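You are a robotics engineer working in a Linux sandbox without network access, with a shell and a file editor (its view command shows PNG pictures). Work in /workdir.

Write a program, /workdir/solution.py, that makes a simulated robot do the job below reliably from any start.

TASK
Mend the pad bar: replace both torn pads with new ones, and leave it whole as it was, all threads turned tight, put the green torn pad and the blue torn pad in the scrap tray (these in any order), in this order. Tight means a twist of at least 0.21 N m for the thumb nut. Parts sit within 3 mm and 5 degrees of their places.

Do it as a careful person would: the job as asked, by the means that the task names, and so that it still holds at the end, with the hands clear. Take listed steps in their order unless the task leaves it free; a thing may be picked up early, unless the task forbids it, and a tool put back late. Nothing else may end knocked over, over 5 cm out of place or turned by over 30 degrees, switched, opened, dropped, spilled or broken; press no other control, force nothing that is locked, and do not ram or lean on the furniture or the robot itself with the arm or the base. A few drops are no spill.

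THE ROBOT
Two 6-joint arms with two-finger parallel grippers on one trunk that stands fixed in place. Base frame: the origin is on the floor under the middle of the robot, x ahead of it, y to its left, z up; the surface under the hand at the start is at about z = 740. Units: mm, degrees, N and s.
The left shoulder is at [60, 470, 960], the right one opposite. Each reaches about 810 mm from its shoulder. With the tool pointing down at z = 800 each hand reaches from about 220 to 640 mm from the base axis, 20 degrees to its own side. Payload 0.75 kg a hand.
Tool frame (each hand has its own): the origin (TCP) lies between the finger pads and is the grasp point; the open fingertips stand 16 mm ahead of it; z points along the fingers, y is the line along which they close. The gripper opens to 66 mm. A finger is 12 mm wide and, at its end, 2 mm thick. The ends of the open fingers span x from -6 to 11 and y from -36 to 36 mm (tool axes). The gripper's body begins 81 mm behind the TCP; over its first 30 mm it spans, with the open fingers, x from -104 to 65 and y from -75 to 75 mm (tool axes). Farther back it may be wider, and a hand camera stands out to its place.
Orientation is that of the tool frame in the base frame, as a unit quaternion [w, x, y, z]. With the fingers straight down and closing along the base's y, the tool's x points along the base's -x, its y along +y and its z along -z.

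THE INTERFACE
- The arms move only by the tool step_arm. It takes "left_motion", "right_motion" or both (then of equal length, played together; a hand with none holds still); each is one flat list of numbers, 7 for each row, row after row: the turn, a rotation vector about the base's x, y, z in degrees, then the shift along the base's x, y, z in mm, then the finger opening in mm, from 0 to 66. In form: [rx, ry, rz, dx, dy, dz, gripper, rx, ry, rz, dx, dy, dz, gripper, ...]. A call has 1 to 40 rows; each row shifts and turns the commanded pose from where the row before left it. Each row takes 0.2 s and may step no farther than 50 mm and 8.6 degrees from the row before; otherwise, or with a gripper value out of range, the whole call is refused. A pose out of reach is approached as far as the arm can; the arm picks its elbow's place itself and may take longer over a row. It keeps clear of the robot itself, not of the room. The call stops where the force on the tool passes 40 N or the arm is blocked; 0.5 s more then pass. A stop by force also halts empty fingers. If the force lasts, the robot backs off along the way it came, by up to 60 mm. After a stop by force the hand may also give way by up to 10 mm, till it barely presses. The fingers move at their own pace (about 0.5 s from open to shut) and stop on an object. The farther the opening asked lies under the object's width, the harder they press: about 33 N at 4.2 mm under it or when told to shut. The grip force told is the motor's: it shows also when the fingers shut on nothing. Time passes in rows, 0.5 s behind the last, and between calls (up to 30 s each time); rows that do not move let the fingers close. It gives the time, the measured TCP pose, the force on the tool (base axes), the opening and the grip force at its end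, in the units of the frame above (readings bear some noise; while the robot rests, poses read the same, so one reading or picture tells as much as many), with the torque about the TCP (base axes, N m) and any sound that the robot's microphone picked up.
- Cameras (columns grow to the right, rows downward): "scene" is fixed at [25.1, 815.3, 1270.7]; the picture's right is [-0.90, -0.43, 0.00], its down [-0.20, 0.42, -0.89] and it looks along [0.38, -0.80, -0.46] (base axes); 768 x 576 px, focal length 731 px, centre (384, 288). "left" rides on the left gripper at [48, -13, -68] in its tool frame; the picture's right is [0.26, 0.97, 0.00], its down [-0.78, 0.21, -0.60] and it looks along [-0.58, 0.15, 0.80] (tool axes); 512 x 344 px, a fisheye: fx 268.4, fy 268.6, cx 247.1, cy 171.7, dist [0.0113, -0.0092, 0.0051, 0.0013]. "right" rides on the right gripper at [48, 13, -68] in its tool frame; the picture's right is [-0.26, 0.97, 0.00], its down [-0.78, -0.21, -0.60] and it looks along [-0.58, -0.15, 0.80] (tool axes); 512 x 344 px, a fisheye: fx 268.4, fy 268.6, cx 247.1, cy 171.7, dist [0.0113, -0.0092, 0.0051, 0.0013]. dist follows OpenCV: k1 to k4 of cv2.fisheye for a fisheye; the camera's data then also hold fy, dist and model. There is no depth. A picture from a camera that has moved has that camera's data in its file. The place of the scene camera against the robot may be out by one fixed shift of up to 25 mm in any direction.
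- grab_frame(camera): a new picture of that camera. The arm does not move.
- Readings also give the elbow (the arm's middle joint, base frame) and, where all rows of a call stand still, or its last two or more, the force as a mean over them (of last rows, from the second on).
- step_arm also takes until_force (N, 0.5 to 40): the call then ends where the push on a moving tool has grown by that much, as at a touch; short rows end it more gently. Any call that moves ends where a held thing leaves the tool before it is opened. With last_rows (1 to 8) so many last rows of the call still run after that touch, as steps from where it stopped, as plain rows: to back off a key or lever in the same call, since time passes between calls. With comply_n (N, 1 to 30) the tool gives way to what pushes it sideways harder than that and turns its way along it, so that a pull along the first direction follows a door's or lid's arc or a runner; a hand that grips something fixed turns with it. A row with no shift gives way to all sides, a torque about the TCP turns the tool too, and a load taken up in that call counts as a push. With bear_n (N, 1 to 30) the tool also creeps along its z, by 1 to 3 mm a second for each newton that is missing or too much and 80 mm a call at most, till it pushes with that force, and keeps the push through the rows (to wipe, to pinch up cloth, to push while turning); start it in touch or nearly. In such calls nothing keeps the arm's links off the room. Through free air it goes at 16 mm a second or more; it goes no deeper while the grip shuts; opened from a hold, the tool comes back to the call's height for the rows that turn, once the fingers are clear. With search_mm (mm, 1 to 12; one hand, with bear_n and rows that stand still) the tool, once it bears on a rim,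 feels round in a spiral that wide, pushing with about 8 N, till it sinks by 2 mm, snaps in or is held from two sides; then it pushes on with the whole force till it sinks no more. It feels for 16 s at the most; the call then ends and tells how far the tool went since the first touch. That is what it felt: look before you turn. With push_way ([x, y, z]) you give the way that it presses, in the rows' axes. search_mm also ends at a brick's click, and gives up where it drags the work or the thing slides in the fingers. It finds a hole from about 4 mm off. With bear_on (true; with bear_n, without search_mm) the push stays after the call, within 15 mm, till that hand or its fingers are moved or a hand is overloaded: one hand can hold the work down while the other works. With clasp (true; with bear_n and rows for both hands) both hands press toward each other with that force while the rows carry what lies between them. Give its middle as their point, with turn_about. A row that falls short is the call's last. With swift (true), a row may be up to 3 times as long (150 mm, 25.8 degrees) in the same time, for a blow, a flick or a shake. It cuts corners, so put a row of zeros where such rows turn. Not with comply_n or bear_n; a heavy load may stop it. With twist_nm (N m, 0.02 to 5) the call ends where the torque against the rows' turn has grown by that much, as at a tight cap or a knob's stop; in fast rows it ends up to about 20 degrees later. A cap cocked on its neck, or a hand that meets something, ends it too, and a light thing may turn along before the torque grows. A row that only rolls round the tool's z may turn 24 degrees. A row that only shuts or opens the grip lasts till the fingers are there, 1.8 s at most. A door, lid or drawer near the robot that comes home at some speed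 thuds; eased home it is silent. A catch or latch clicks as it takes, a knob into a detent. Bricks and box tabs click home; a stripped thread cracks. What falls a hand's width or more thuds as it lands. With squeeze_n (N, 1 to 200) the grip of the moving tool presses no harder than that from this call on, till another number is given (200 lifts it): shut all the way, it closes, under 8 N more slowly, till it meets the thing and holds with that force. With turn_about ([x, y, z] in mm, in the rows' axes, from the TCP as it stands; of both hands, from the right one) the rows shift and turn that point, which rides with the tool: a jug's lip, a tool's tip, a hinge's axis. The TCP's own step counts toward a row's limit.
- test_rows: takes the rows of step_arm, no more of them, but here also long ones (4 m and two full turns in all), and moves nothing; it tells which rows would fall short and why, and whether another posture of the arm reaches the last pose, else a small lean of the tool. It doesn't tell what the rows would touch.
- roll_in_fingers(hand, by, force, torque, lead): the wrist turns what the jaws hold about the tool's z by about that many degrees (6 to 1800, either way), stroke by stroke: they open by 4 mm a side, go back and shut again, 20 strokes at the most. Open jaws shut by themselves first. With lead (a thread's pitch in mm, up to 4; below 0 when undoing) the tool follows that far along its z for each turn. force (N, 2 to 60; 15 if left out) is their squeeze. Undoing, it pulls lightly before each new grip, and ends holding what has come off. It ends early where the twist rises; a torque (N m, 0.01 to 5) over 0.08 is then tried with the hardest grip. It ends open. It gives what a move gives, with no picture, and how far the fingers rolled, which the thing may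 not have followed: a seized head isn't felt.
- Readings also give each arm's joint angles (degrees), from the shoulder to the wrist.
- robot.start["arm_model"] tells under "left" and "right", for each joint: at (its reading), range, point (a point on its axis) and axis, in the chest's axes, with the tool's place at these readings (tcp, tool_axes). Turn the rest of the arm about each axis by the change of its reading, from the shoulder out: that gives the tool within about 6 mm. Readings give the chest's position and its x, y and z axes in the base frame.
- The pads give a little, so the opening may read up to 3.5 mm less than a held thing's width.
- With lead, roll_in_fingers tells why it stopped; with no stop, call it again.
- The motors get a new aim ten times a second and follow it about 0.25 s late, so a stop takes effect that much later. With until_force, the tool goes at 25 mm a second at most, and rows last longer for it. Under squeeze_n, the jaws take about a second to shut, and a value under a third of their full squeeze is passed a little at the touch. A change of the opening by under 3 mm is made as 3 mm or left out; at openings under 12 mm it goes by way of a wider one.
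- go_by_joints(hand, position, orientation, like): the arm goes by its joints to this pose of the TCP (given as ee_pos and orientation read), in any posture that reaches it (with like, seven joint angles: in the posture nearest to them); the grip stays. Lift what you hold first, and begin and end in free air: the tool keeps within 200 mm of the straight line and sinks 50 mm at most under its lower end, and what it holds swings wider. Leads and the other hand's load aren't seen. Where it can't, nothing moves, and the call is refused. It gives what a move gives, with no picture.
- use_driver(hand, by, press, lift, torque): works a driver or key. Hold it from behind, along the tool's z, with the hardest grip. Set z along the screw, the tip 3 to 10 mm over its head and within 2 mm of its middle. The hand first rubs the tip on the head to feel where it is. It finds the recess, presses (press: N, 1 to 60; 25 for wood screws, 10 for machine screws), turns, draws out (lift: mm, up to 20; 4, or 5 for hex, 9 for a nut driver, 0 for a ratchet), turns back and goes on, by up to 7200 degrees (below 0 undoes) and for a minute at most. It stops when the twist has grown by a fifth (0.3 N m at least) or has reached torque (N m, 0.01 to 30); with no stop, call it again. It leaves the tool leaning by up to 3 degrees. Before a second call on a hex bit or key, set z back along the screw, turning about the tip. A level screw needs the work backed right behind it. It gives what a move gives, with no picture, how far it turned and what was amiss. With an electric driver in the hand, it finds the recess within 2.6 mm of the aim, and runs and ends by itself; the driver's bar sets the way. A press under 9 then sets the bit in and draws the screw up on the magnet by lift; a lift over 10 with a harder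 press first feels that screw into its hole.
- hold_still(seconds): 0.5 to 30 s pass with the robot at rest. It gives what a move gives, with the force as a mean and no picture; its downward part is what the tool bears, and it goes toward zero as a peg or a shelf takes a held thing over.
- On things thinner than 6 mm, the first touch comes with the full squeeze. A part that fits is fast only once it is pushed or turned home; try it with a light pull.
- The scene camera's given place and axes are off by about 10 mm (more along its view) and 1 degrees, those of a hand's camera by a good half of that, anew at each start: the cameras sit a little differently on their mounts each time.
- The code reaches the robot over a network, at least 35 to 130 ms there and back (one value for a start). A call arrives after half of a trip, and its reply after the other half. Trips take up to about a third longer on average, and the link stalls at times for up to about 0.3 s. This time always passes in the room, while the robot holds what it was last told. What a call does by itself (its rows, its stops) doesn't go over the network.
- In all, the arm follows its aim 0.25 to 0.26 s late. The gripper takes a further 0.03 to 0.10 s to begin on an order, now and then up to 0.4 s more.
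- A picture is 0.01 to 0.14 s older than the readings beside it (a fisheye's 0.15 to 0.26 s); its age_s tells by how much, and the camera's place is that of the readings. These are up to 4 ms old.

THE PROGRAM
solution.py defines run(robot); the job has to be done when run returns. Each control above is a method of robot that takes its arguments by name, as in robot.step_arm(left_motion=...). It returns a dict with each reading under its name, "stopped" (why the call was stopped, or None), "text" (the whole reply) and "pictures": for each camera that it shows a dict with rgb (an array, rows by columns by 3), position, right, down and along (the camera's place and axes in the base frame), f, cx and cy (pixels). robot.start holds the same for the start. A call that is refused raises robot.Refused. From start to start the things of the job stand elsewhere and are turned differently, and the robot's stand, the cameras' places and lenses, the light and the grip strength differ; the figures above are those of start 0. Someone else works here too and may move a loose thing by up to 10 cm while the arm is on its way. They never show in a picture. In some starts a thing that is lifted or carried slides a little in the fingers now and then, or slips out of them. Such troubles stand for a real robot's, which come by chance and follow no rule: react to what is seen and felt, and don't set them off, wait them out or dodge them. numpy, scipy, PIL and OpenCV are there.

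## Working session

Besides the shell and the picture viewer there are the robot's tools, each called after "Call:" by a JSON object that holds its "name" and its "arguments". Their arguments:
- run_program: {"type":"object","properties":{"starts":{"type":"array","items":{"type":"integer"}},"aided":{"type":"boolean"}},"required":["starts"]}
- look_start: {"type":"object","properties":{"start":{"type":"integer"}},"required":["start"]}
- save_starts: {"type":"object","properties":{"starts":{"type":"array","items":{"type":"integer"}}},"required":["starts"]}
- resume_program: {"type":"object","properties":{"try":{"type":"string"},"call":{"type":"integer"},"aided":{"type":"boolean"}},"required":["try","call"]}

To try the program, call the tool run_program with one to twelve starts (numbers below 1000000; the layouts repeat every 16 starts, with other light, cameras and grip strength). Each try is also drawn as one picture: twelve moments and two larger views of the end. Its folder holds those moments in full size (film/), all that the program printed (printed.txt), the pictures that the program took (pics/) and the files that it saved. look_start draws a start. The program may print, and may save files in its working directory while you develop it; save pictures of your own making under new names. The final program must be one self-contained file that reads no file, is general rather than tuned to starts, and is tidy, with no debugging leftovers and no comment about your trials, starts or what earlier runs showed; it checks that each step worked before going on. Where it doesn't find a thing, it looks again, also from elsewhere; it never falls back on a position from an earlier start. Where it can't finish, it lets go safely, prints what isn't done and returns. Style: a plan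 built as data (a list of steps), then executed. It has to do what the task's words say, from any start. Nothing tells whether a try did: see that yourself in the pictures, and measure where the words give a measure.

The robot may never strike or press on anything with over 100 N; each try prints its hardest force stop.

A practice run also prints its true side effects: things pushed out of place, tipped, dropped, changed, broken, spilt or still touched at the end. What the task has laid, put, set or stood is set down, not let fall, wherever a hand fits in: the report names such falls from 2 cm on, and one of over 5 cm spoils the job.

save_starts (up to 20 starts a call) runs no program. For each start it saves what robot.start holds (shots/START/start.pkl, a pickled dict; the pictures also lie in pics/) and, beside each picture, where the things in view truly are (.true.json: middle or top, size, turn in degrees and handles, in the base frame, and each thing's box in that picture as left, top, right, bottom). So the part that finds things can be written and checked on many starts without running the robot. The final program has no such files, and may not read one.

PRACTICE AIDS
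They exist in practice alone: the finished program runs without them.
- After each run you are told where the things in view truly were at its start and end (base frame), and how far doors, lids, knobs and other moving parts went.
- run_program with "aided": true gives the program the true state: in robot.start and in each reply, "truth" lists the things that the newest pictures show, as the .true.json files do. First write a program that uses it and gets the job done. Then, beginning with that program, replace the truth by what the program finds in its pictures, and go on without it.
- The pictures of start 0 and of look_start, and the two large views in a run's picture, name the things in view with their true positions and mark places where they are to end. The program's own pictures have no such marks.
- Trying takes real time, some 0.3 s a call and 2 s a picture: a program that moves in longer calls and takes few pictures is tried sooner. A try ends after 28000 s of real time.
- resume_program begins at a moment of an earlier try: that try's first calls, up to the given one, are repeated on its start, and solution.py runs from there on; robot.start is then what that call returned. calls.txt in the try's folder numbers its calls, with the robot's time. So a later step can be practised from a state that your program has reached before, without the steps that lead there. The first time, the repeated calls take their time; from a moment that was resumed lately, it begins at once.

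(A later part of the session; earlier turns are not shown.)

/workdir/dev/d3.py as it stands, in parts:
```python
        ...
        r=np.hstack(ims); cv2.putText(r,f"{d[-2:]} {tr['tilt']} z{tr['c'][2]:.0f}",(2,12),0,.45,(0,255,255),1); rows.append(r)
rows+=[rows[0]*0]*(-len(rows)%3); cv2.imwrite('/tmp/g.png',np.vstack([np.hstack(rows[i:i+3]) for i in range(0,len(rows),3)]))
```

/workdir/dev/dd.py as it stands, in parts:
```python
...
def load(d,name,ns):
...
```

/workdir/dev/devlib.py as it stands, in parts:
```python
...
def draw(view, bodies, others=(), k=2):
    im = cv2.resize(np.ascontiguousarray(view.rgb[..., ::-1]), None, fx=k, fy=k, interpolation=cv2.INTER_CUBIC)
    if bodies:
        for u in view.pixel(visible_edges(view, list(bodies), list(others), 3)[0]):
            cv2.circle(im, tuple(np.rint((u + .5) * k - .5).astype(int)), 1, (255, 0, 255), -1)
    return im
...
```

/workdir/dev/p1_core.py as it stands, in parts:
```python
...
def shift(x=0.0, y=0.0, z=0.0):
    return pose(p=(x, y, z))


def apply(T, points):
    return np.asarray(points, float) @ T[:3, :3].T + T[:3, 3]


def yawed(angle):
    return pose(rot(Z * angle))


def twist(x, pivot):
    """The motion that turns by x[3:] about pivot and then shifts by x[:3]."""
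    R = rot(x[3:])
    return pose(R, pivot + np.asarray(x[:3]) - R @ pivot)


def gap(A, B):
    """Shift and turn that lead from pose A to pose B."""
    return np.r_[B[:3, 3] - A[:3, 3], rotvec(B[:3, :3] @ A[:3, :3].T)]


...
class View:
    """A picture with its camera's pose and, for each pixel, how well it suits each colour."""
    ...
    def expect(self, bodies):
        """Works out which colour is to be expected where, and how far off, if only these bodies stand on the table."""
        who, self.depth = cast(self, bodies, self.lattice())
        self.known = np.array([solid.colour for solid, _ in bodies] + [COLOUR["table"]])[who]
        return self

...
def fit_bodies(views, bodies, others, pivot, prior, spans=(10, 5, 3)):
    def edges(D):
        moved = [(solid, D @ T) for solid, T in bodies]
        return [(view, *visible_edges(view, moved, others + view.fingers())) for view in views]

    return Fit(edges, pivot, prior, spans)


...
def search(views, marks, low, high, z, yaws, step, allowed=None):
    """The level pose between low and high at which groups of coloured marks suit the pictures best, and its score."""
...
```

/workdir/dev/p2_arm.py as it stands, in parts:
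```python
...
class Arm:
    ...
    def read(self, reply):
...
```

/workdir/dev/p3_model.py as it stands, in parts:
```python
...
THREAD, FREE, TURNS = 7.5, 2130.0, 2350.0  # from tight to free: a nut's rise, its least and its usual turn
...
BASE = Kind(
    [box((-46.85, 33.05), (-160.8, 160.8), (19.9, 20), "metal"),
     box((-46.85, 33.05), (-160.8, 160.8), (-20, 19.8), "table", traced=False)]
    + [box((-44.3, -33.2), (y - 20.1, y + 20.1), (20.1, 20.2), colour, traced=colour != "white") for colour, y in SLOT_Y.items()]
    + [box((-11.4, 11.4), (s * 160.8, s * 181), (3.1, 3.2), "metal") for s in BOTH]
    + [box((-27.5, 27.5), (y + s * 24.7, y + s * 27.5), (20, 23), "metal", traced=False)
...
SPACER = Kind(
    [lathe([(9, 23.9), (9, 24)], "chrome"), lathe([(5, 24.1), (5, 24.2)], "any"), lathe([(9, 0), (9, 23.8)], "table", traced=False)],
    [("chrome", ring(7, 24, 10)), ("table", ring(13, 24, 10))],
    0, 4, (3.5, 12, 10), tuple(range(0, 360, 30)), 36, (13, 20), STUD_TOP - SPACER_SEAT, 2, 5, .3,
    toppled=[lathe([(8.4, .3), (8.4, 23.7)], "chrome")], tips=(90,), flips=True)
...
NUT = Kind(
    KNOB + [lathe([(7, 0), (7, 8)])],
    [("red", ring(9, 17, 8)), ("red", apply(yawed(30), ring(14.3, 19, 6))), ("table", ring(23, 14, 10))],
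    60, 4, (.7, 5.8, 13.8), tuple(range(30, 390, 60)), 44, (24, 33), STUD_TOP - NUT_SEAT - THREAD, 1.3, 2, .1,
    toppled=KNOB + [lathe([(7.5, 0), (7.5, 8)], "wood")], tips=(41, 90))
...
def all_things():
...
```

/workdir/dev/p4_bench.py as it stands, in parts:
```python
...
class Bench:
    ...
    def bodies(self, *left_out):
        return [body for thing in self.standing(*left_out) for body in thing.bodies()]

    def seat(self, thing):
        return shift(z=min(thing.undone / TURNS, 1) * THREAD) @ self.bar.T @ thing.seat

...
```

```bash
cd /workdir; ls runs/056_start162 runs/056_start162/pics | head -30; ls runs/056_start162/pics | wc -l; sed -n 1,5p runs/056_start162/calls.txt | cut -c1-300; cat dev/devlib.py | head -40
```

```text
runs/056_start162:
calls.txt
film
film.png
pics
printed.txt
solution.py

runs/056_start162/pics:
000_left.json
000_left.png
000_right.json
000_right.png
000_scene.json
000_scene.png
012_left.json
012_left.png
015_left.json
015_left.png
019_left.json
019_left.png
022_left.json
022_left.png
026_left.json
026_left.png
029_left.json
029_left.png
033_left.json
033_left.png
036_left.json
280
1 5.2 s step_arm
2 6.0 s go_by_joints
3 10.8 s step_arm
4 11.6 s go_by_joints
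5 14.8 s step_arm
import pickle, time
np.set_printoptions(precision=2, suppress=True, linewidth=200)
def draw(view, bodies, others=(), k=2):
    im = cv2.resize(np.ascontiguousarray(view.rgb[..., ::-1]), None, fx=k, fy=k, interpolation=cv2.INTER_CUBIC)
    if bodies:
        for u in view.pixel(visible_edges(view, list(bodies), list(others), 3)[0]):
            cv2.circle(im, tuple(np.rint((u + .5) * k - .5).astype(int)), 1, (255, 0, 255), -1)
    return im
class Spy:
    def __init__(s, robot, n=0): s.r = robot; s.n = n; s.start = robot.start; s.Refused = robot.Refused; s.last = None; s.truth = robot.start.get('truth'); s.t = robot.start.get('t', 0)
    def __getattr__(s, name):
        def call(**k):
            s.n += 1; r = getattr(s.r, name)(**k); s.last = r
            if name == 'grab_frame': s.truth = r.get('truth'); s.picture = r['pictures'][k['camera']]
            else:
                s.t = r.get('t', s.t)
                if r.get('stopped') and 'force' in r['stopped']: print('  (call',s.n,r['stopped'][:90],')')
            return r
        return call
def brief(r,side='left'):
    return ' | '.join(l for l in r['text'].split('\n') if not l.startswith(('right_' if side=='left' else 'left_','chest')) and 'elbow' not in l and 'orient' not in l and 'joint' not in l)
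def true_bar(robot):
    bar=np.array([t for t in robot.start['truth'] if t['name']=='clamp plate'][0]['centre']); B=shift(bar[0],bar[1],740)
    things=all_things()
    return B,[b for t in things.values() if t.seat is not None and not t.name.startswith('new') for b in t.bodies(B@t.seat)]
import glob
def world(job,run):
    for f in sorted(glob.glob(run+'/shot*.pkl')):
        for t in pickle.load(open(f,'rb'))['truth'] or []:
            if t['name']=='clamp plate': return shift(*t['centre'][:2],740)@inv(job.bench.bar.T)
TN={'plate':'clamp plate','spacer':'steel spacer','nut':'thumb nut'}
def true_of(thing,T,truth):
    name=TN.get(thing.name.split()[-1],'torn pad' if 'torn' in thing.name else 'silicone pad')
    c=apply(T,Z*thing.kind.height/2); ts=[t for t in truth or [] if t['name']==name and 'centre' in t]
    if not ts: return None
    t=min(ts,key=lambda t:norm(t['centre']-c)); return c-t['centre'],t
```

View /workdir/runs/056_start162/film.png

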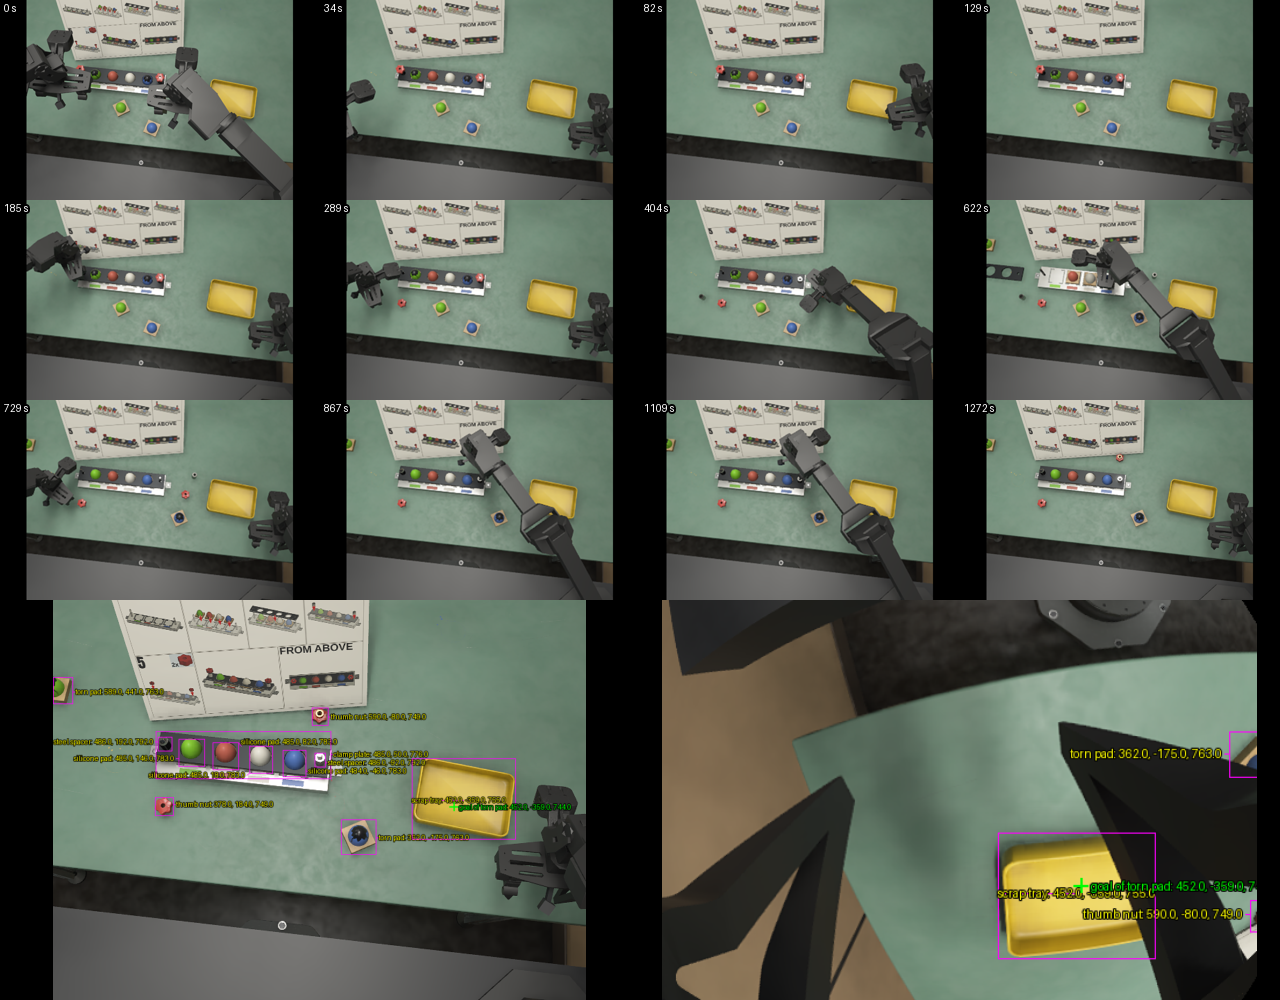

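```bash
cd /workdir; cat dev/mont.py; ls runs/056_start162/pics/*.png | tail -32 | tr '\n' ' '; ls runs/056_start163/pics/*.png | sed 's#.*/##' | tail -70 | tr '\n' ' '
```

```text
import sys,pickle,glob,cv2,numpy as np
# mont.py out.png cols scale run:call,call ...
ims=[]
for a in sys.argv[4:]:
    run,calls=a.split(':')
    for c in calls.split(','):
        fs=sorted(glob.glob(f'/workdir/runs/{run}/shot*.pkl')); f=min(fs,key=lambda f:abs(int(f[-8:-4])-int(c)))
        im=np.ascontiguousarray(pickle.load(open(f,'rb'))['pic']['rgb'][...,::-1]); k=float(sys.argv[3]); im=cv2.resize(im,None,fx=k,fy=k,interpolation=cv2.INTER_AREA if k<1 else cv2.INTER_CUBIC)
        cv2.putText(im,run[-2:]+' '+f[-8:-4],(3,14),0,.5,(0,255,255),1); ims.append(im)
n=int(sys.argv[2])
while len(ims)%n: ims.append(ims[0]*0)
cv2.imwrite(sys.argv[1],np.vstack([np.hstack(ims[i:i+n]) for i in range(0,len(ims),n)]))
runs/056_start162/pics/622_right.png runs/056_start162/pics/625_right.png runs/056_start162/pics/632_right.png runs/056_start162/pics/635_right.png runs/056_start162/pics/638_right.png runs/056_start162/pics/642_right.png runs/056_start162/pics/645_right.png runs/056_start162/pics/648_right.png runs/056_start162/pics/655_right.png runs/056_start162/pics/658_right.png runs/056_start162/pics/661_right.png runs/056_start162/pics/665_right.png runs/056_start162/pics/668_right.png runs/056_start162/pics/671_right.png runs/056_start162/pics/678_right.png runs/056_start162/pics/681_right.png runs/056_start162/pics/684_right.png runs/056_start162/pics/688_right.png runs/056_start162/pics/691_right.png runs/056_start162/pics/694_right.png runs/056_start162/pics/701_right.png runs/056_start162/pics/704_right.png runs/056_start162/pics/707_right.png runs/056_start162/pics/711_right.png runs/056_start162/pics/714_right.png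 runs/056_start162/pics/717_right.png runs/056_start162/pics/724_right.png runs/056_start162/pics/727_right.png runs/056_start162/pics/730_right.png runs/056_start162/pics/734_right.png runs/056_start162/pics/737_right.png runs/056_start162/pics/740_right.png 634_left.png 637_left.png 641_left.png 644_left.png 649_left.png 652_left.png 660_left.png 663_left.png 668_left.png 673_left.png 676_left.png 694_left.png 701_left.png 705_left.png 708_left.png 711_left.png 714_left.png 717_left.png 720_left.png 723_left.png 726_left.png 731_right.png 734_right.png 737_right.png 741_right.png 744_right.png 747_right.png 750_right.png 753_right.png 756_right.png 762_left.png 765_left.png 768_left.png 771_left.png 778_left.png 781_left.png 784_left.png 788_left.png 791_left.png 794_left.png 797_left.png 800_left.png 807_left.png 810_left.png 813_left.png 817_left.png 820_left.png 823_left.png 826_left.png 833_left.png 836_left.png 839_left.png 842_left.png 846_left.png 849_left.png 852_left.png 859_left.png 862_left.png 865_left.png 868_left.png 872_left.png 875_left.png 878_left.png 885_left.png 888_left.png 891_left.png 894_left.png 897_left.png 900_left.png 904_left.png 
```

```bash
cd /workdir; cat > dev/pm.py <<'E'
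import sys,glob,cv2,numpy as np
# pm.py run from to [cols scale] -> /tmp/g.png   (pictures of an unaided run)
run,a,b=sys.argv[1],int(sys.argv[2]),int(sys.argv[3]); n=int(sys.argv[4]) if len(sys.argv)>4 else 4; k=float(sys.argv[5]) if len(sys.argv)>5 else .75
fs=sorted((int(f.split('/')[-1].split('_')[0]),f) for f in glob.glob(f'/workdir/runs/{run}/pics/*.png') if 'scene' not in f); ims=[]
for c,f in fs:
    if a<=c<=b:
        im=cv2.resize(cv2.imread(f),None,fx=k,fy=k,interpolation=cv2.INTER_AREA if k<1 else cv2.INTER_CUBIC); cv2.putText(im,f.split('/')[-1][:-4],(3,14),0,.5,(0,255,255),1); ims.append(im)
while len(ims)%n: ims.append(ims[0]*0)
cv2.imwrite(sys.argv[6] if len(sys.argv)>6 else '/tmp/g.png',np.vstack([np.hstack(ims[i:i+n]) for i in range(0,len(ims),n)]))
E
ls runs/056_start162/pics/*.png | sed 's#.*/##' | tail -58 | head -28| tr '\n' ' '; python3 dev/pm.py 056_start162 535 590; python3 dev/pm.py 056_start163 640 712 4 .75 /tmp/h.png
```

```text
503_left.png 506_left.png 512_left.png 515_left.png 520_left.png 525_right.png 534_right.png 537_right.png 544_right.png 547_right.png 552_right.png 555_right.png 564_right.png 567_right.png 574_right.png 579_right.png 586_right.png 589_right.png 592_right.png 596_right.png 599_right.png 602_right.png 609_right.png 612_right.png 615_right.png 619_right.png 622_right.png 625_right.png 
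```

View /tmp/g.png

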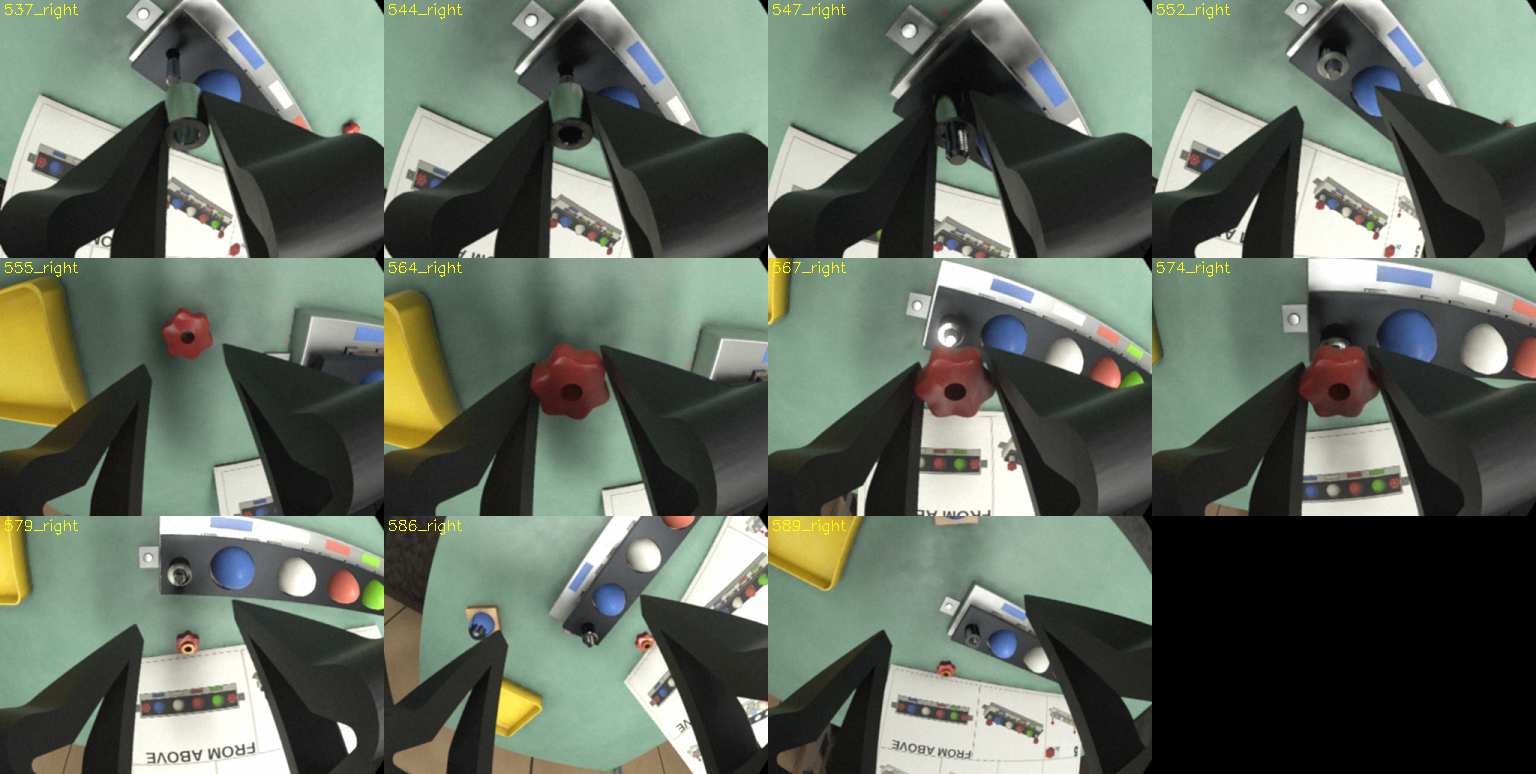

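View /tmp/h.png

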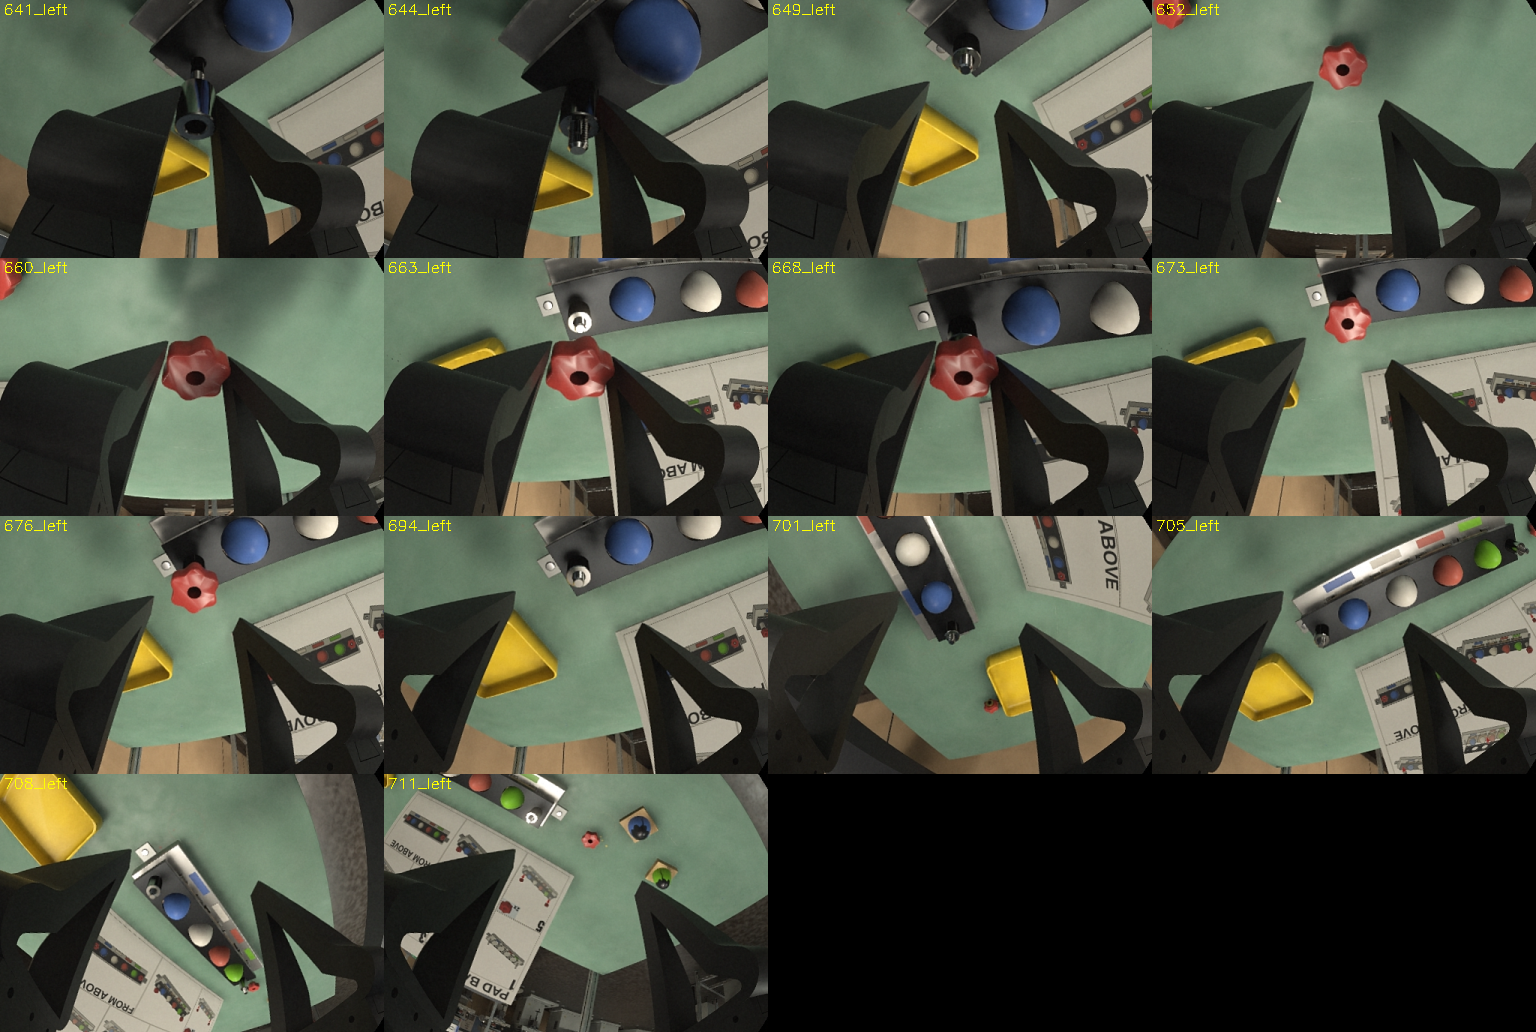

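```bash
cd /workdir; grep -l "" runs/04[4-9]*/log.txt runs/05*/log.txt | wc -l; grep -H "TROUBLE.*nut" runs/04[4-9]*/log.txt runs/05*/log.txt | cut -c1-150 | head -40; grep -H "nut" runs/049*/printed.txt | head
```

```text
82
runs/044_start72/log.txt: 338   579 TROUBLE the fingers did not close on the right nut
runs/044_start72/log.txt: 344   586 TROUBLE the right nut is not in the bar
runs/044_start72/log.txt:1345  1980 TROUBLE no hand can move the right nut
runs/044_start72/log.txt:1348  1985 TROUBLE no hand can move the right nut
runs/044_start72/log.txt:1351  1990 TROUBLE no hand can move the right nut
runs/044_start72/log.txt:1354  1995 TROUBLE no hand can move the right nut
runs/044_start72/log.txt:1357  2000 TROUBLE no hand can move the right nut
runs/047_start80/log.txt: 215   389 TROUBLE there is no place for the right nut
runs/047_start80/log.txt: 216   391 TROUBLE there is no place for the right nut
runs/047_start80/log.txt: 217   393 TROUBLE there is no place for the right nut
runs/047_start80/log.txt: 218   394 TROUBLE there is no place for the right nut
runs/047_start80/log.txt: 219   396 TROUBLE there is no place for the right nut
runs/047_start93/log.txt: 163   254 TROUBLE the left nut is not in the bar
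runs/048_start101/log.txt: 681  1074 TROUBLE the left nut is not where it was
runs/048_start101/log.txt: 703  1127 TROUBLE no hand gets at the left nut
runs/048_start101/log.txt: 707  1135 TROUBLE no hand gets at the left nut
runs/048_start101/log.txt: 711  1141 TROUBLE no hand gets at the left nut
runs/048_start101/log.txt: 715  1146 TROUBLE no hand gets at the left nut
runs/048_start101/log.txt: 719  1152 TROUBLE no hand gets at the left nut
runs/048_start101/log.txt: 723  1158 TROUBLE no hand gets at the left nut
runs/048_start101/log.txt: 727  1164 TROUBLE no hand gets at the left nut
runs/048_start106/log.txt: 745  1246 TROUBLE no hand can move the right nut
runs/048_start106/log.txt: 749  1253 TROUBLE no hand gets at the right nut
runs/048_start106/log.txt: 753  1258 TROUBLE no hand gets at the right nut
runs/048_start106/log.txt: 757  1264 TROUBLE no hand gets at the right nut
runs/048_start106/log.txt: 761  1270 TROUBLE no hand gets at the right nut
runs/048_start106/log.txt: 765  1276 TROUBLE no hand gets at the right nut
runs/048_start106/log.txt: 769  1281 TROUBLE no hand gets at the right nut
runs/048_start106/log.txt: 773  1287 TROUBLE no hand gets at the right nut
runs/048_start107/log.txt: 473   775 TROUBLE the right nut is not where it was
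runs/050_start124/log.txt: 575   893 TROUBLE the left nut is not where it was
runs/049_start117/printed.txt:screw right nut: the right nut is not in the bar
runs/049_start117/printed.txt:screw right nut: the right arm stopped: the held thing left the tool
runs/049_start117/printed.txt:screw right nut: the right arm stopped: the held thing left the tool
runs/049_start117/printed.txt:screw right nut: the right arm stopped: the held thing left the tool
runs/049_start117/printed.txt:screw right nut: the right arm stopped: the held thing left the tool
runs/049_start117/printed.txt:screw right nut: the right arm stopped: the force on the tool passed its limit at 40 N (the readings are from after the stop)
runs/049_start117/printed.txt:screw right nut: the right arm stopped: the held thing left the tool
runs/049_start117/printed.txt:screw right nut: the right arm stopped: the held thing left the tool
runs/049_start117/printed.txt:Not done: screw right nut, screw left nut, scrap torn green pad, scrap torn blue pad, withdraw
```

```bash
cd /workdir; grep -h "insert .* nut" runs/05[0-3]*/log.txt | cut -c1-200 | head -70
```

```text
 534   868 insert right nut [ 0.26 -0.05  7.45] [ 0.74  0.85 -0.14] [-0.    1.08 -1.61  2.18 -1.2   0.39]
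 669  1027 insert left nut [0.3  0.31 8.21] [ 0.3  -0.03 -0.19] [-1.15  1.04  0.01 -0.54 -0.22 -0.41]
 460   769 insert right nut [-0.54  0.03  7.89] [ 0.43  0.64 -0.88] [ 0.42  1.03 -0.49 -0.37  0.22  0.17]
 618   979 insert left nut [-0.02  0.68  8.24] [ 0.73  0.09 -0.21] [ 0.13  0.58 -1.23 -0.   -0.2  -0.24]
 626  1040 insert right nut [-0.09 -0.78  7.58] [1.99 0.49 5.33] [ 1.42  2.77  5.36 -0.12 -1.38 -0.22]
 636  1054 insert right nut [0.49 0.59 8.95] [ 1.13  0.97 -0.24] [-0.66  2.63 -0.17 -0.35 -0.87 -0.81]
 856  1381 insert left nut [-0.12  0.35  8.97] [ 0.06 -0.18  0.22] [ 0.7  -0.16  0.01  0.43  0.42 -0.05]
 481   768 insert right nut [-0.1  -0.58  8.26] [ 0.33  0.85 -0.94] [ 0.43  0.57 -0.56  0.75 -0.55  1.6 ]
 623   941 insert left nut [ 1.2  -1.75  8.6 ] [ 0.96 -1.64  3.71] [ 0.58 -1.41  2.91 -0.92 -1.15  0.09]
 630   949 insert left nut [-0.18  0.    8.48] [ 2.02 -0.61 -1.28] [ 0.56  0.69 -1.63 -0.86 -1.38  0.41]
 501   854 insert right nut [0.31 0.26 8.92] [0.7  0.68 0.72] [ -0.37   0.41  -0.53   1.33  -0.61 -11.74]
 640  1022 insert left nut [-0.28 -0.97  8.48] [ 0.54  0.03 -0.62] [ 0.77 -0.77 -0.1   0.02 -0.22 -0.33]
 688  1104 insert right nut [-0.15  0.65  7.65] [ 0.77 -0.42 -1.17] [ 0.18 -0.16 -0.8  -0.54 -1.07 -0.12]
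 886  1378 insert left nut [ 0.2  -0.01  8.43] [ 0.8   0.4  -1.15] [ 0.36  0.76 -1.21 -0.45 -1.09 -0.37]
 663  1116 insert right nut [-2.1   0.82  6.3 ] [ 1.68 -3.46  3.85] [ 2.94 -4.    2.8   0.64 -0.71  1.13]
 672  1128 insert right nut [ 0.5  -0.23  7.67] [ 2.08 -1.38  0.45] [ 2.71 -1.19  0.57  0.34 -1.14 -0.58]
 872  1417 insert left nut [ 0.18 -0.15  8.62] [ 0.81 -0.32 -0.48] [ 1.09 -0.09 -0.52 -0.62 -0.64 -0.1 ]
 481   811 insert right nut [-1.34  0.29  6.67] [ 0.82 -0.97 -1.14] [ 0.85 -0.61 -0.21  0.26  0.12 -0.3 ]
 614   964 insert left nut [ 0.03 -0.27  8.44] [ 1.64 -0.31 -1.41] [ 0.98 -0.38 -0.67  0.35  0.9   0.39]
 638  1060 insert right nut [-1.2   0.98  5.79] [-0.57 -0.72 -2.26] [-0.3  -0.97 -0.64 -0.64 -0.89 -0.15]
 772  1211 insert left nut [ 0.15 -0.18  7.68] [-0.42  0.06 -0.99] [-0.94 -0.14 -0.75 -0.98 -1.61  0.22]
 538   865 insert right nut [-0.39 -0.09  7.76] [ 1.15 -0.15 -0.36] [ 1.51 -0.72 -1.21  0.37 -0.96  0.58]
 671  1013 insert left nut [ 0.45 -0.11  7.95] [ 0.72  0.16 -1.91] [ 0.82 -0.38 -0.    0.45 -0.37 -0.12]
 640  1081 insert right nut [-0.67 -1.58  8.59] [-0.11 -1.18  5.19] [-1.09 -0.9   5.19 -0.19 -0.52 -0.58]
 649  1092 insert right nut [ 0.01 -0.5   8.54] [ 1.09 -0.84 -1.09] [ 0.54  0.06 -0.46 -0.6  -1.41  0.11]
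 849  1378 insert left nut [ 0.49 -0.28  8.64] [ 0.46  0.06 -0.11] [ 0.91  0.11 -0.76 -0.05  0.52  0.01]
 517   858 insert right nut [0.06 0.42 8.52] [ 0.15 -0.9  -0.87] [ 0.14 -0.11 -0.35 -1.21 -0.75 -0.49]
 651  1013 insert left nut [-0.03  0.05  8.74] [ 0.2  -0.33 -1.19] [ 0.1  -0.08 -0.79 -0.2  -1.43 -0.33]
 571  1010 insert right nut [0.44 0.3  7.69] [ 0.31 -0.69 -0.91] [-0.27 -0.72 -0.73 -2.1  -1.3   0.44]
 703  1167 insert left nut [-0.1  -0.04  8.31] [-0.13  0.04 -0.71] [ 0.26 -0.28  0.08 -0.34 -0.53 -0.55]
 507   886 insert right nut [0.21 0.75 9.11] [-0.42  0.82 -1.37] [ 0.06  1.03 -1.09  0.65 -0.89 -0.15]
 641  1046 insert left nut [-0.37 -0.12  8.11] [ 0.06  0.27 -0.9 ] [-0.19  0.68 -0.16 -0.22 -0.96 -0.02]
 525   917 insert right nut [-0.06  0.1   8.96] [0.33 0.61 0.12] [ -0.17   1.2    0.05   0.26   0.16 -10.94]
 656  1080 insert left nut [-0.12 -0.3   8.97] [ 0.2   0.21 -0.98] [ 0.31  0.19 -0.29 -0.07 -1.11 -0.24]
 542   891 insert right nut [ 0.01 -0.13  8.72] [ 0.46  0.01 -0.8 ] [-0.23  0.61 -0.87 -0.16 -1.01 -0.29]
 677  1044 insert left nut [-0.23  0.48  8.01] [-0.83  0.06 -0.21] [-0.3   0.11  0.01 -0.4  -0.89 -0.28]
 482   793 insert right nut [0.14 0.31 8.71] [ 0.09  0.47 -0.64] [ 0.5   0.85 -0.1  -0.79  0.41  0.14]
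 613   943 insert left nut [-0.47 -0.12  7.03] [ 1.25  0.44 -1.15] [ 0.08  0.64 -0.06 -0.2  -0.4  -0.15]
 482   805 insert right nut [-0.32  0.07  9.12] [ 0.97  0.33 -1.37] [ 1.17  0.86  0.09 -1.95  0.05  1.06]
 614   958 insert left nut [-0.57 -0.14  7.8 ] [ 1.14  0.1  -0.98] [ 1.44 -0.07 -0.14  0.67 -0.4  -0.15]
 662  1116 insert right nut [-0.07 -0.03  8.08] [ 1.09 -0.41 -0.69] [ 0.41  0.07 -0.23 -0.96 -0.97 -0.89]
 794  1270 insert left nut [-0.46  0.47  7.99] [ 0.38  0.55 -0.6 ] [ 0.81  0.32 -0.4  -0.18 -0.12  0.02]
 522   908 insert right nut [-0.37  0.15  8.34] [0.29 0.68 0.66] [ 0.66  0.74 -0.12  0.86  0.   50.28]
 656  1074 insert left nut [-0.41 -0.1   7.91] [ 0.29  0.32 -0.54] [-0.1   0.35  0.01 -0.18 -0.9  -0.22]
 609  1014 insert right nut [-0.06 -0.02  8.64] [ 0.48  0.47 -0.57] [ 0.98  0.2  -0.05 -0.77 -0.77  0.12]
 740  1158 insert left nut [-0.4   0.55  7.83] [0.29 0.67 0.21] [-0.27  0.18  0.27 -0.3  -1.54 -0.89]
 577   983 insert right nut [-0.34  0.28  8.4 ] [ 0.21  0.34 -0.62] [-0.71 -0.18 -0.85  0.24 -1.42 -0.13]
 717  1153 insert left nut [0.02 0.01 9.07] [-0.54 -0.3  -1.4 ] [-0.61 -0.25 -0.35 -0.63 -1.24 -0.57]
 543   922 insert right nut [-0.27  0.2   7.26] [ 0.42 -0.19 -0.06] [ 1.    0.73  0.26  0.47 -0.36 -0.11]
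 677  1076 insert left nut [-0.55  0.27  7.47] [ 0.56 -0.13 -0.63] [ 0.09  0.16 -0.34 -0.19 -0.29 -0.47]
 523   856 insert right nut [ 1.68 -0.46  7.68] [ 0.14  0.33 -0.67] [-0.06  0.53 -0.4  -0.62 -1.53 -0.81]
 658  1015 insert left nut [-0.05  0.55  8.18] [ 0.63  0.24 -0.84] [ 0.81  0.3  -1.19 -0.72  0.29  0.79]
 482   779 insert right nut [-0.2   0.89  8.53] [ 0.5   0.26 -0.37] [ 0.11  0.67  0.19 -0.54 -0.97  0.31]
 615   926 insert left nut [-0.02 -0.08  7.38] [ 0.27  0.3  -1.27] [ 0.02  0.15 -0.23  0.15 -0.85  0.11]
```

```bash
cd /workdir; cat dev/sh.py; cat runs/056_start162/pics/574_right.json; sed -n 510,545p runs/056_start162/calls.txt | tr '\n' ';'; echo; sed -n 600,650p runs/056_start163/calls.txt | tr '\n' ';'
```

```text
exec(open('/workdir/dev/off.py').read()); exec(open('/workdir/dev/devrun.py').read())
import glob
class Fake:
    def grab_frame(s,camera): return {'pictures':{camera:s.pic}}
def shot(path):
    d=pickle.load(open(path,'rb')); r=Fake(); r.pic=d['pic']; job=restore(r,d['state'])
    a=[a for a in job.arms if a.side==d['side']][0]; a.rested=True
    return job,a,a.look(),d['truth']
def world(job,run):
    for f in sorted(glob.glob(run+'/shot*.pkl')):
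        for t in pickle.load(open(f,'rb'))['truth'] or []:
            if t['name']=='clamp plate': return shift(*t['centre'][:2],740)@inv(job.bench.bar.T)
TN={"plate":"clamp plate","spacer":"steel spacer","nut":"thumb nut"}
def true_of(thing,T,truth):
    name=TN.get(thing.name.split()[-1],'torn pad' if 'torn' in thing.name else 'silicone pad')
    c=apply(T,Z*thing.kind.height/2); ts=[t for t in truth if t['name']==name and 'centre' in t]
    if not ts: return None
    t=min(ts,key=lambda t:norm(t['centre']-c)); return c-t['centre'],t
{"position": [439.8, -94.2, 902.6], "right": [-0.0541, 0.9982, 0.0244], "down": [0.8011, 0.0288, 0.5978], "along": [0.596, 0.0518, -0.8013], "f": 268.4, "cx": 247.1, "cy": 171.7, "fy": 268.6, "dist": [0.0113, -0.0092, 0.0051, 0.0013], "model": "fisheye", "age_s": 0.205}510 809.5 s step_arm;511 809.6 s grab_frame;512 813.0 s step_arm;513 813.8 s go_by_joints;514 813.9 s grab_frame;515 816.5 s step_arm;516 818.3 s step_arm;517 820.1 s step_arm;518 822.0 s step_arm;519 824.2 s step_arm;520 825.0 s step_arm;521 825.1 s grab_frame;522 826.5 s step_arm;523 827.7 s step_arm;524 829.1 s step_arm;525 830.1 s step_arm;526 830.2 s grab_frame;527 831.1 s step_arm;528 832.5 s step_arm;529 834.9 s step_arm;530 836.1 s step_arm;531 839.5 s step_arm;532 840.3 s go_by_joints;533 840.4 s grab_frame;534 844.2 s step_arm;535 845.0 s go_by_joints;536 845.1 s grab_frame;537 849.4 s step_arm;538 850.2 s go_by_joints;539 850.3 s grab_frame;540 866.7 s step_arm;541 867.5 s go_by_joints;542 867.6 s grab_frame;543 871.7 s step_arm;544 872.5 s go_by_joints;545 872.6 s grab_frame;
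600 953.8 s step_arm;601 954.9 s step_arm;602 955.9 s step_arm;603 956.7 s step_arm;604 956.8 s grab_frame;605 962.4 s step_arm;606 963.2 s go_by_joints;607 963.2 s grab_frame;608 965.8 s step_arm;609 967.8 s step_arm;610 968.6 s step_arm;611 968.6 s grab_frame;612 970.5 s step_arm;613 971.9 s step_arm;614 973.2 s step_arm;615 974.0 s step_arm;616 974.0 s grab_frame;617 976.3 s step_arm;618 977.1 s go_by_joints;619 977.1 s grab_frame;620 978.6 s step_arm;621 980.7 s step_arm;622 982.7 s step_arm;623 984.5 s step_arm;624 985.6 s step_arm;625 986.8 s step_arm;626 988.0 s step_arm;627 988.7 s step_arm;628 989.9 s step_arm;629 992.3 s step_arm;630 993.4 s step_arm;631 994.2 s step_arm;632 996.4 s step_arm;633 999.0 s step_arm;634 1000.1 s step_arm;635 1002.7 s step_arm;636 1003.4 s go_by_joints;637 1003.5 s grab_frame;638 1004.6 s step_arm;639 1005.8 s step_arm;640 1008.2 s step_arm;641 1009.4 s step_arm;642 1013.5 s step_arm;643 1014.3 s go_by_joints;644 1014.4 s grab_frame;645 1019.1 s step_arm;646 1019.9 s go_by_joints;647 1019.9 s grab_frame;648 1024.3 s step_arm;649 1025.0 s go_by_joints;650 1025.1 s grab_frame;
```

```bash
cd /workdir; cat dev/off.py; cat > dev/nf.py <<'E'
# nut against stud in pictures of an unaided run: nf.py run barx bary pic...
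exec(open('/workdir/dev/off.py').read())
import json
run,bx,by=sys.argv[1],float(sys.argv[2]),float(sys.argv[3]); things=all_things(); B=shift(bx,by,740)
marks=[b for n,t in things.items() if t.seat is not None and not n.startswith('torn') and t.kind not in(NUT,SPACER) for b in t.bodies(B@t.seat)]
View.fingers=lambda s:[]
ims=[]
for name in sys.argv[4:]:
    d=json.load(open(f'/workdir/runs/{run}/pics/{name}.json')); d['rgb']=cv2.imread(f'/workdir/runs/{run}/pics/{name}.png')[...,::-1].copy(); v=View(d)
    T,sc=search([v.expect([])],[m for m in BASE.marks],np.array([bx,by])-60,np.array([bx,by])+60,740,range(-12,13,1),2) if 0 else (None,0)
    best=None; T0=v.T.copy(); rng=np.random.default_rng(0)
    for k in range(60):
        D=twist(rng.normal(size=6)*[15,15,8,2,2,3],T0[:3,3]) if k else np.eye(4)
        v.T=D@T0
        try: f=fit_bodies([v],marks,[],v.T[:3,3],[15,15,15,4,4,4],(30,20,10,5,3,3))
        except Exception: continue
        if best is None or f.found>best[0].found: best=f,inv(f.D)@v.T
    f,v.T=best; nut=things['right nut']; seat=shift(z=THREAD)@B@nut.seat; bb=None
    for yaw,z in product((0,15,30,45),(0,8,20,40)):
        S=shift(z=z)@seat@yawed(yaw); g=fit_bodies([v],nut.bodies(S),[],apply(S,Z*14),[5,5,8,3,3,10],(20,10,5,3,3))
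        if bb is None or g.found>bb[0].found: bb=g,g.D@S
    print(name,f.found,'%.2f'%f.share,'cam',gap(T0,v.T),'| nut',bb[0].found,'%.2f'%bb[0].share,gap(seat,bb[1])[:5])
    ims.append(draw(v,marks+nut.bodies(bb[1]),k=1.5))
while len(ims)%2: ims.append(ims[0]*0)
cv2.imwrite('/tmp/g.png',np.vstack([np.hstack(ims[i:i+2]) for i in range(0,len(ims),2)]))
E
python3 dev/nf.py 056_start163 485 200 663_left 668_left 673_left 676_left;  python3 dev/nf.py 056_start162 485 50 567_right 574_right
```

```text
import os,sys
for f in ("p1_core","p2_arm","p3_model","p4_bench","p5_job","devlib"): exec(open(f'/workdir/dev/{f}.py').read())
def ortho(view,F,xs,ys,z,k=8,grid=5):
    x=np.arange(xs[1],xs[0],-1/k); y=np.arange(ys[1],ys[0],-1/k)
    P=np.dstack([*np.meshgrid(x,y,indexing='ij'),np.full((len(x),len(y)),z)])
    u=view.pixel(apply(F,P)).astype(np.float32)
    im=cv2.remap(np.ascontiguousarray(view.rgb[...,::-1]),u,None,cv2.INTER_CUBIC)
    im=(255*(im/255.)**.6).astype(np.uint8)
    for gx in range(int(np.ceil(xs[0]/grid))*grid,int(xs[1])+1,grid):
        for gy in range(int(np.ceil(ys[0]/grid))*grid,int(ys[1])+1,grid):
            cv2.circle(im,(int((ys[1]-gy)*k),int((xs[1]-gx)*k)),2 if gx==0 or gy==0 else 1,(0,0,255),-1)
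    return im
def fingers(T,w): return [b for s in (1,-1) for b in placed(FINGERS[s],T@shift(y=s*w/2))]
663_left 250 0.83 cam [-3.75 -4.91  5.86 -1.77  0.18 -0.43] | nut 79 0.84 [-3.2   0.39 42.09  0.09  0.36]
668_left 241 0.82 cam [-5.47 -4.79  5.9  -1.98 -0.24 -0.49] | nut 79 0.83 [ 0.58  0.27 -0.17 -0.6  -0.63]
673_left 223 0.77 cam [-3.   -6.13  5.52 -1.67  0.07 -0.35] | nut 62 0.94 [ 1.14  0.22 -1.5   0.04 -0.18]
676_left 180 0.79 cam [-3.55 -2.54  5.99 -2.27  0.29 -0.48] | nut 72 0.95 [ 0.8   0.55 -0.19 -0.64  0.81]
567_right 369 0.69 cam [-0.87  0.57 -4.81 -0.69  0.22 -1.38] | nut 84 0.77 [-1.94  0.9  40.36 -0.06 -0.65]
574_right 292 0.69 cam [-0.62  0.75 -6.12 -0.64  0.63 -1.36] | nut 88 0.79 [ 1.79  1.22  3.63 -0.85 -0.46]
```

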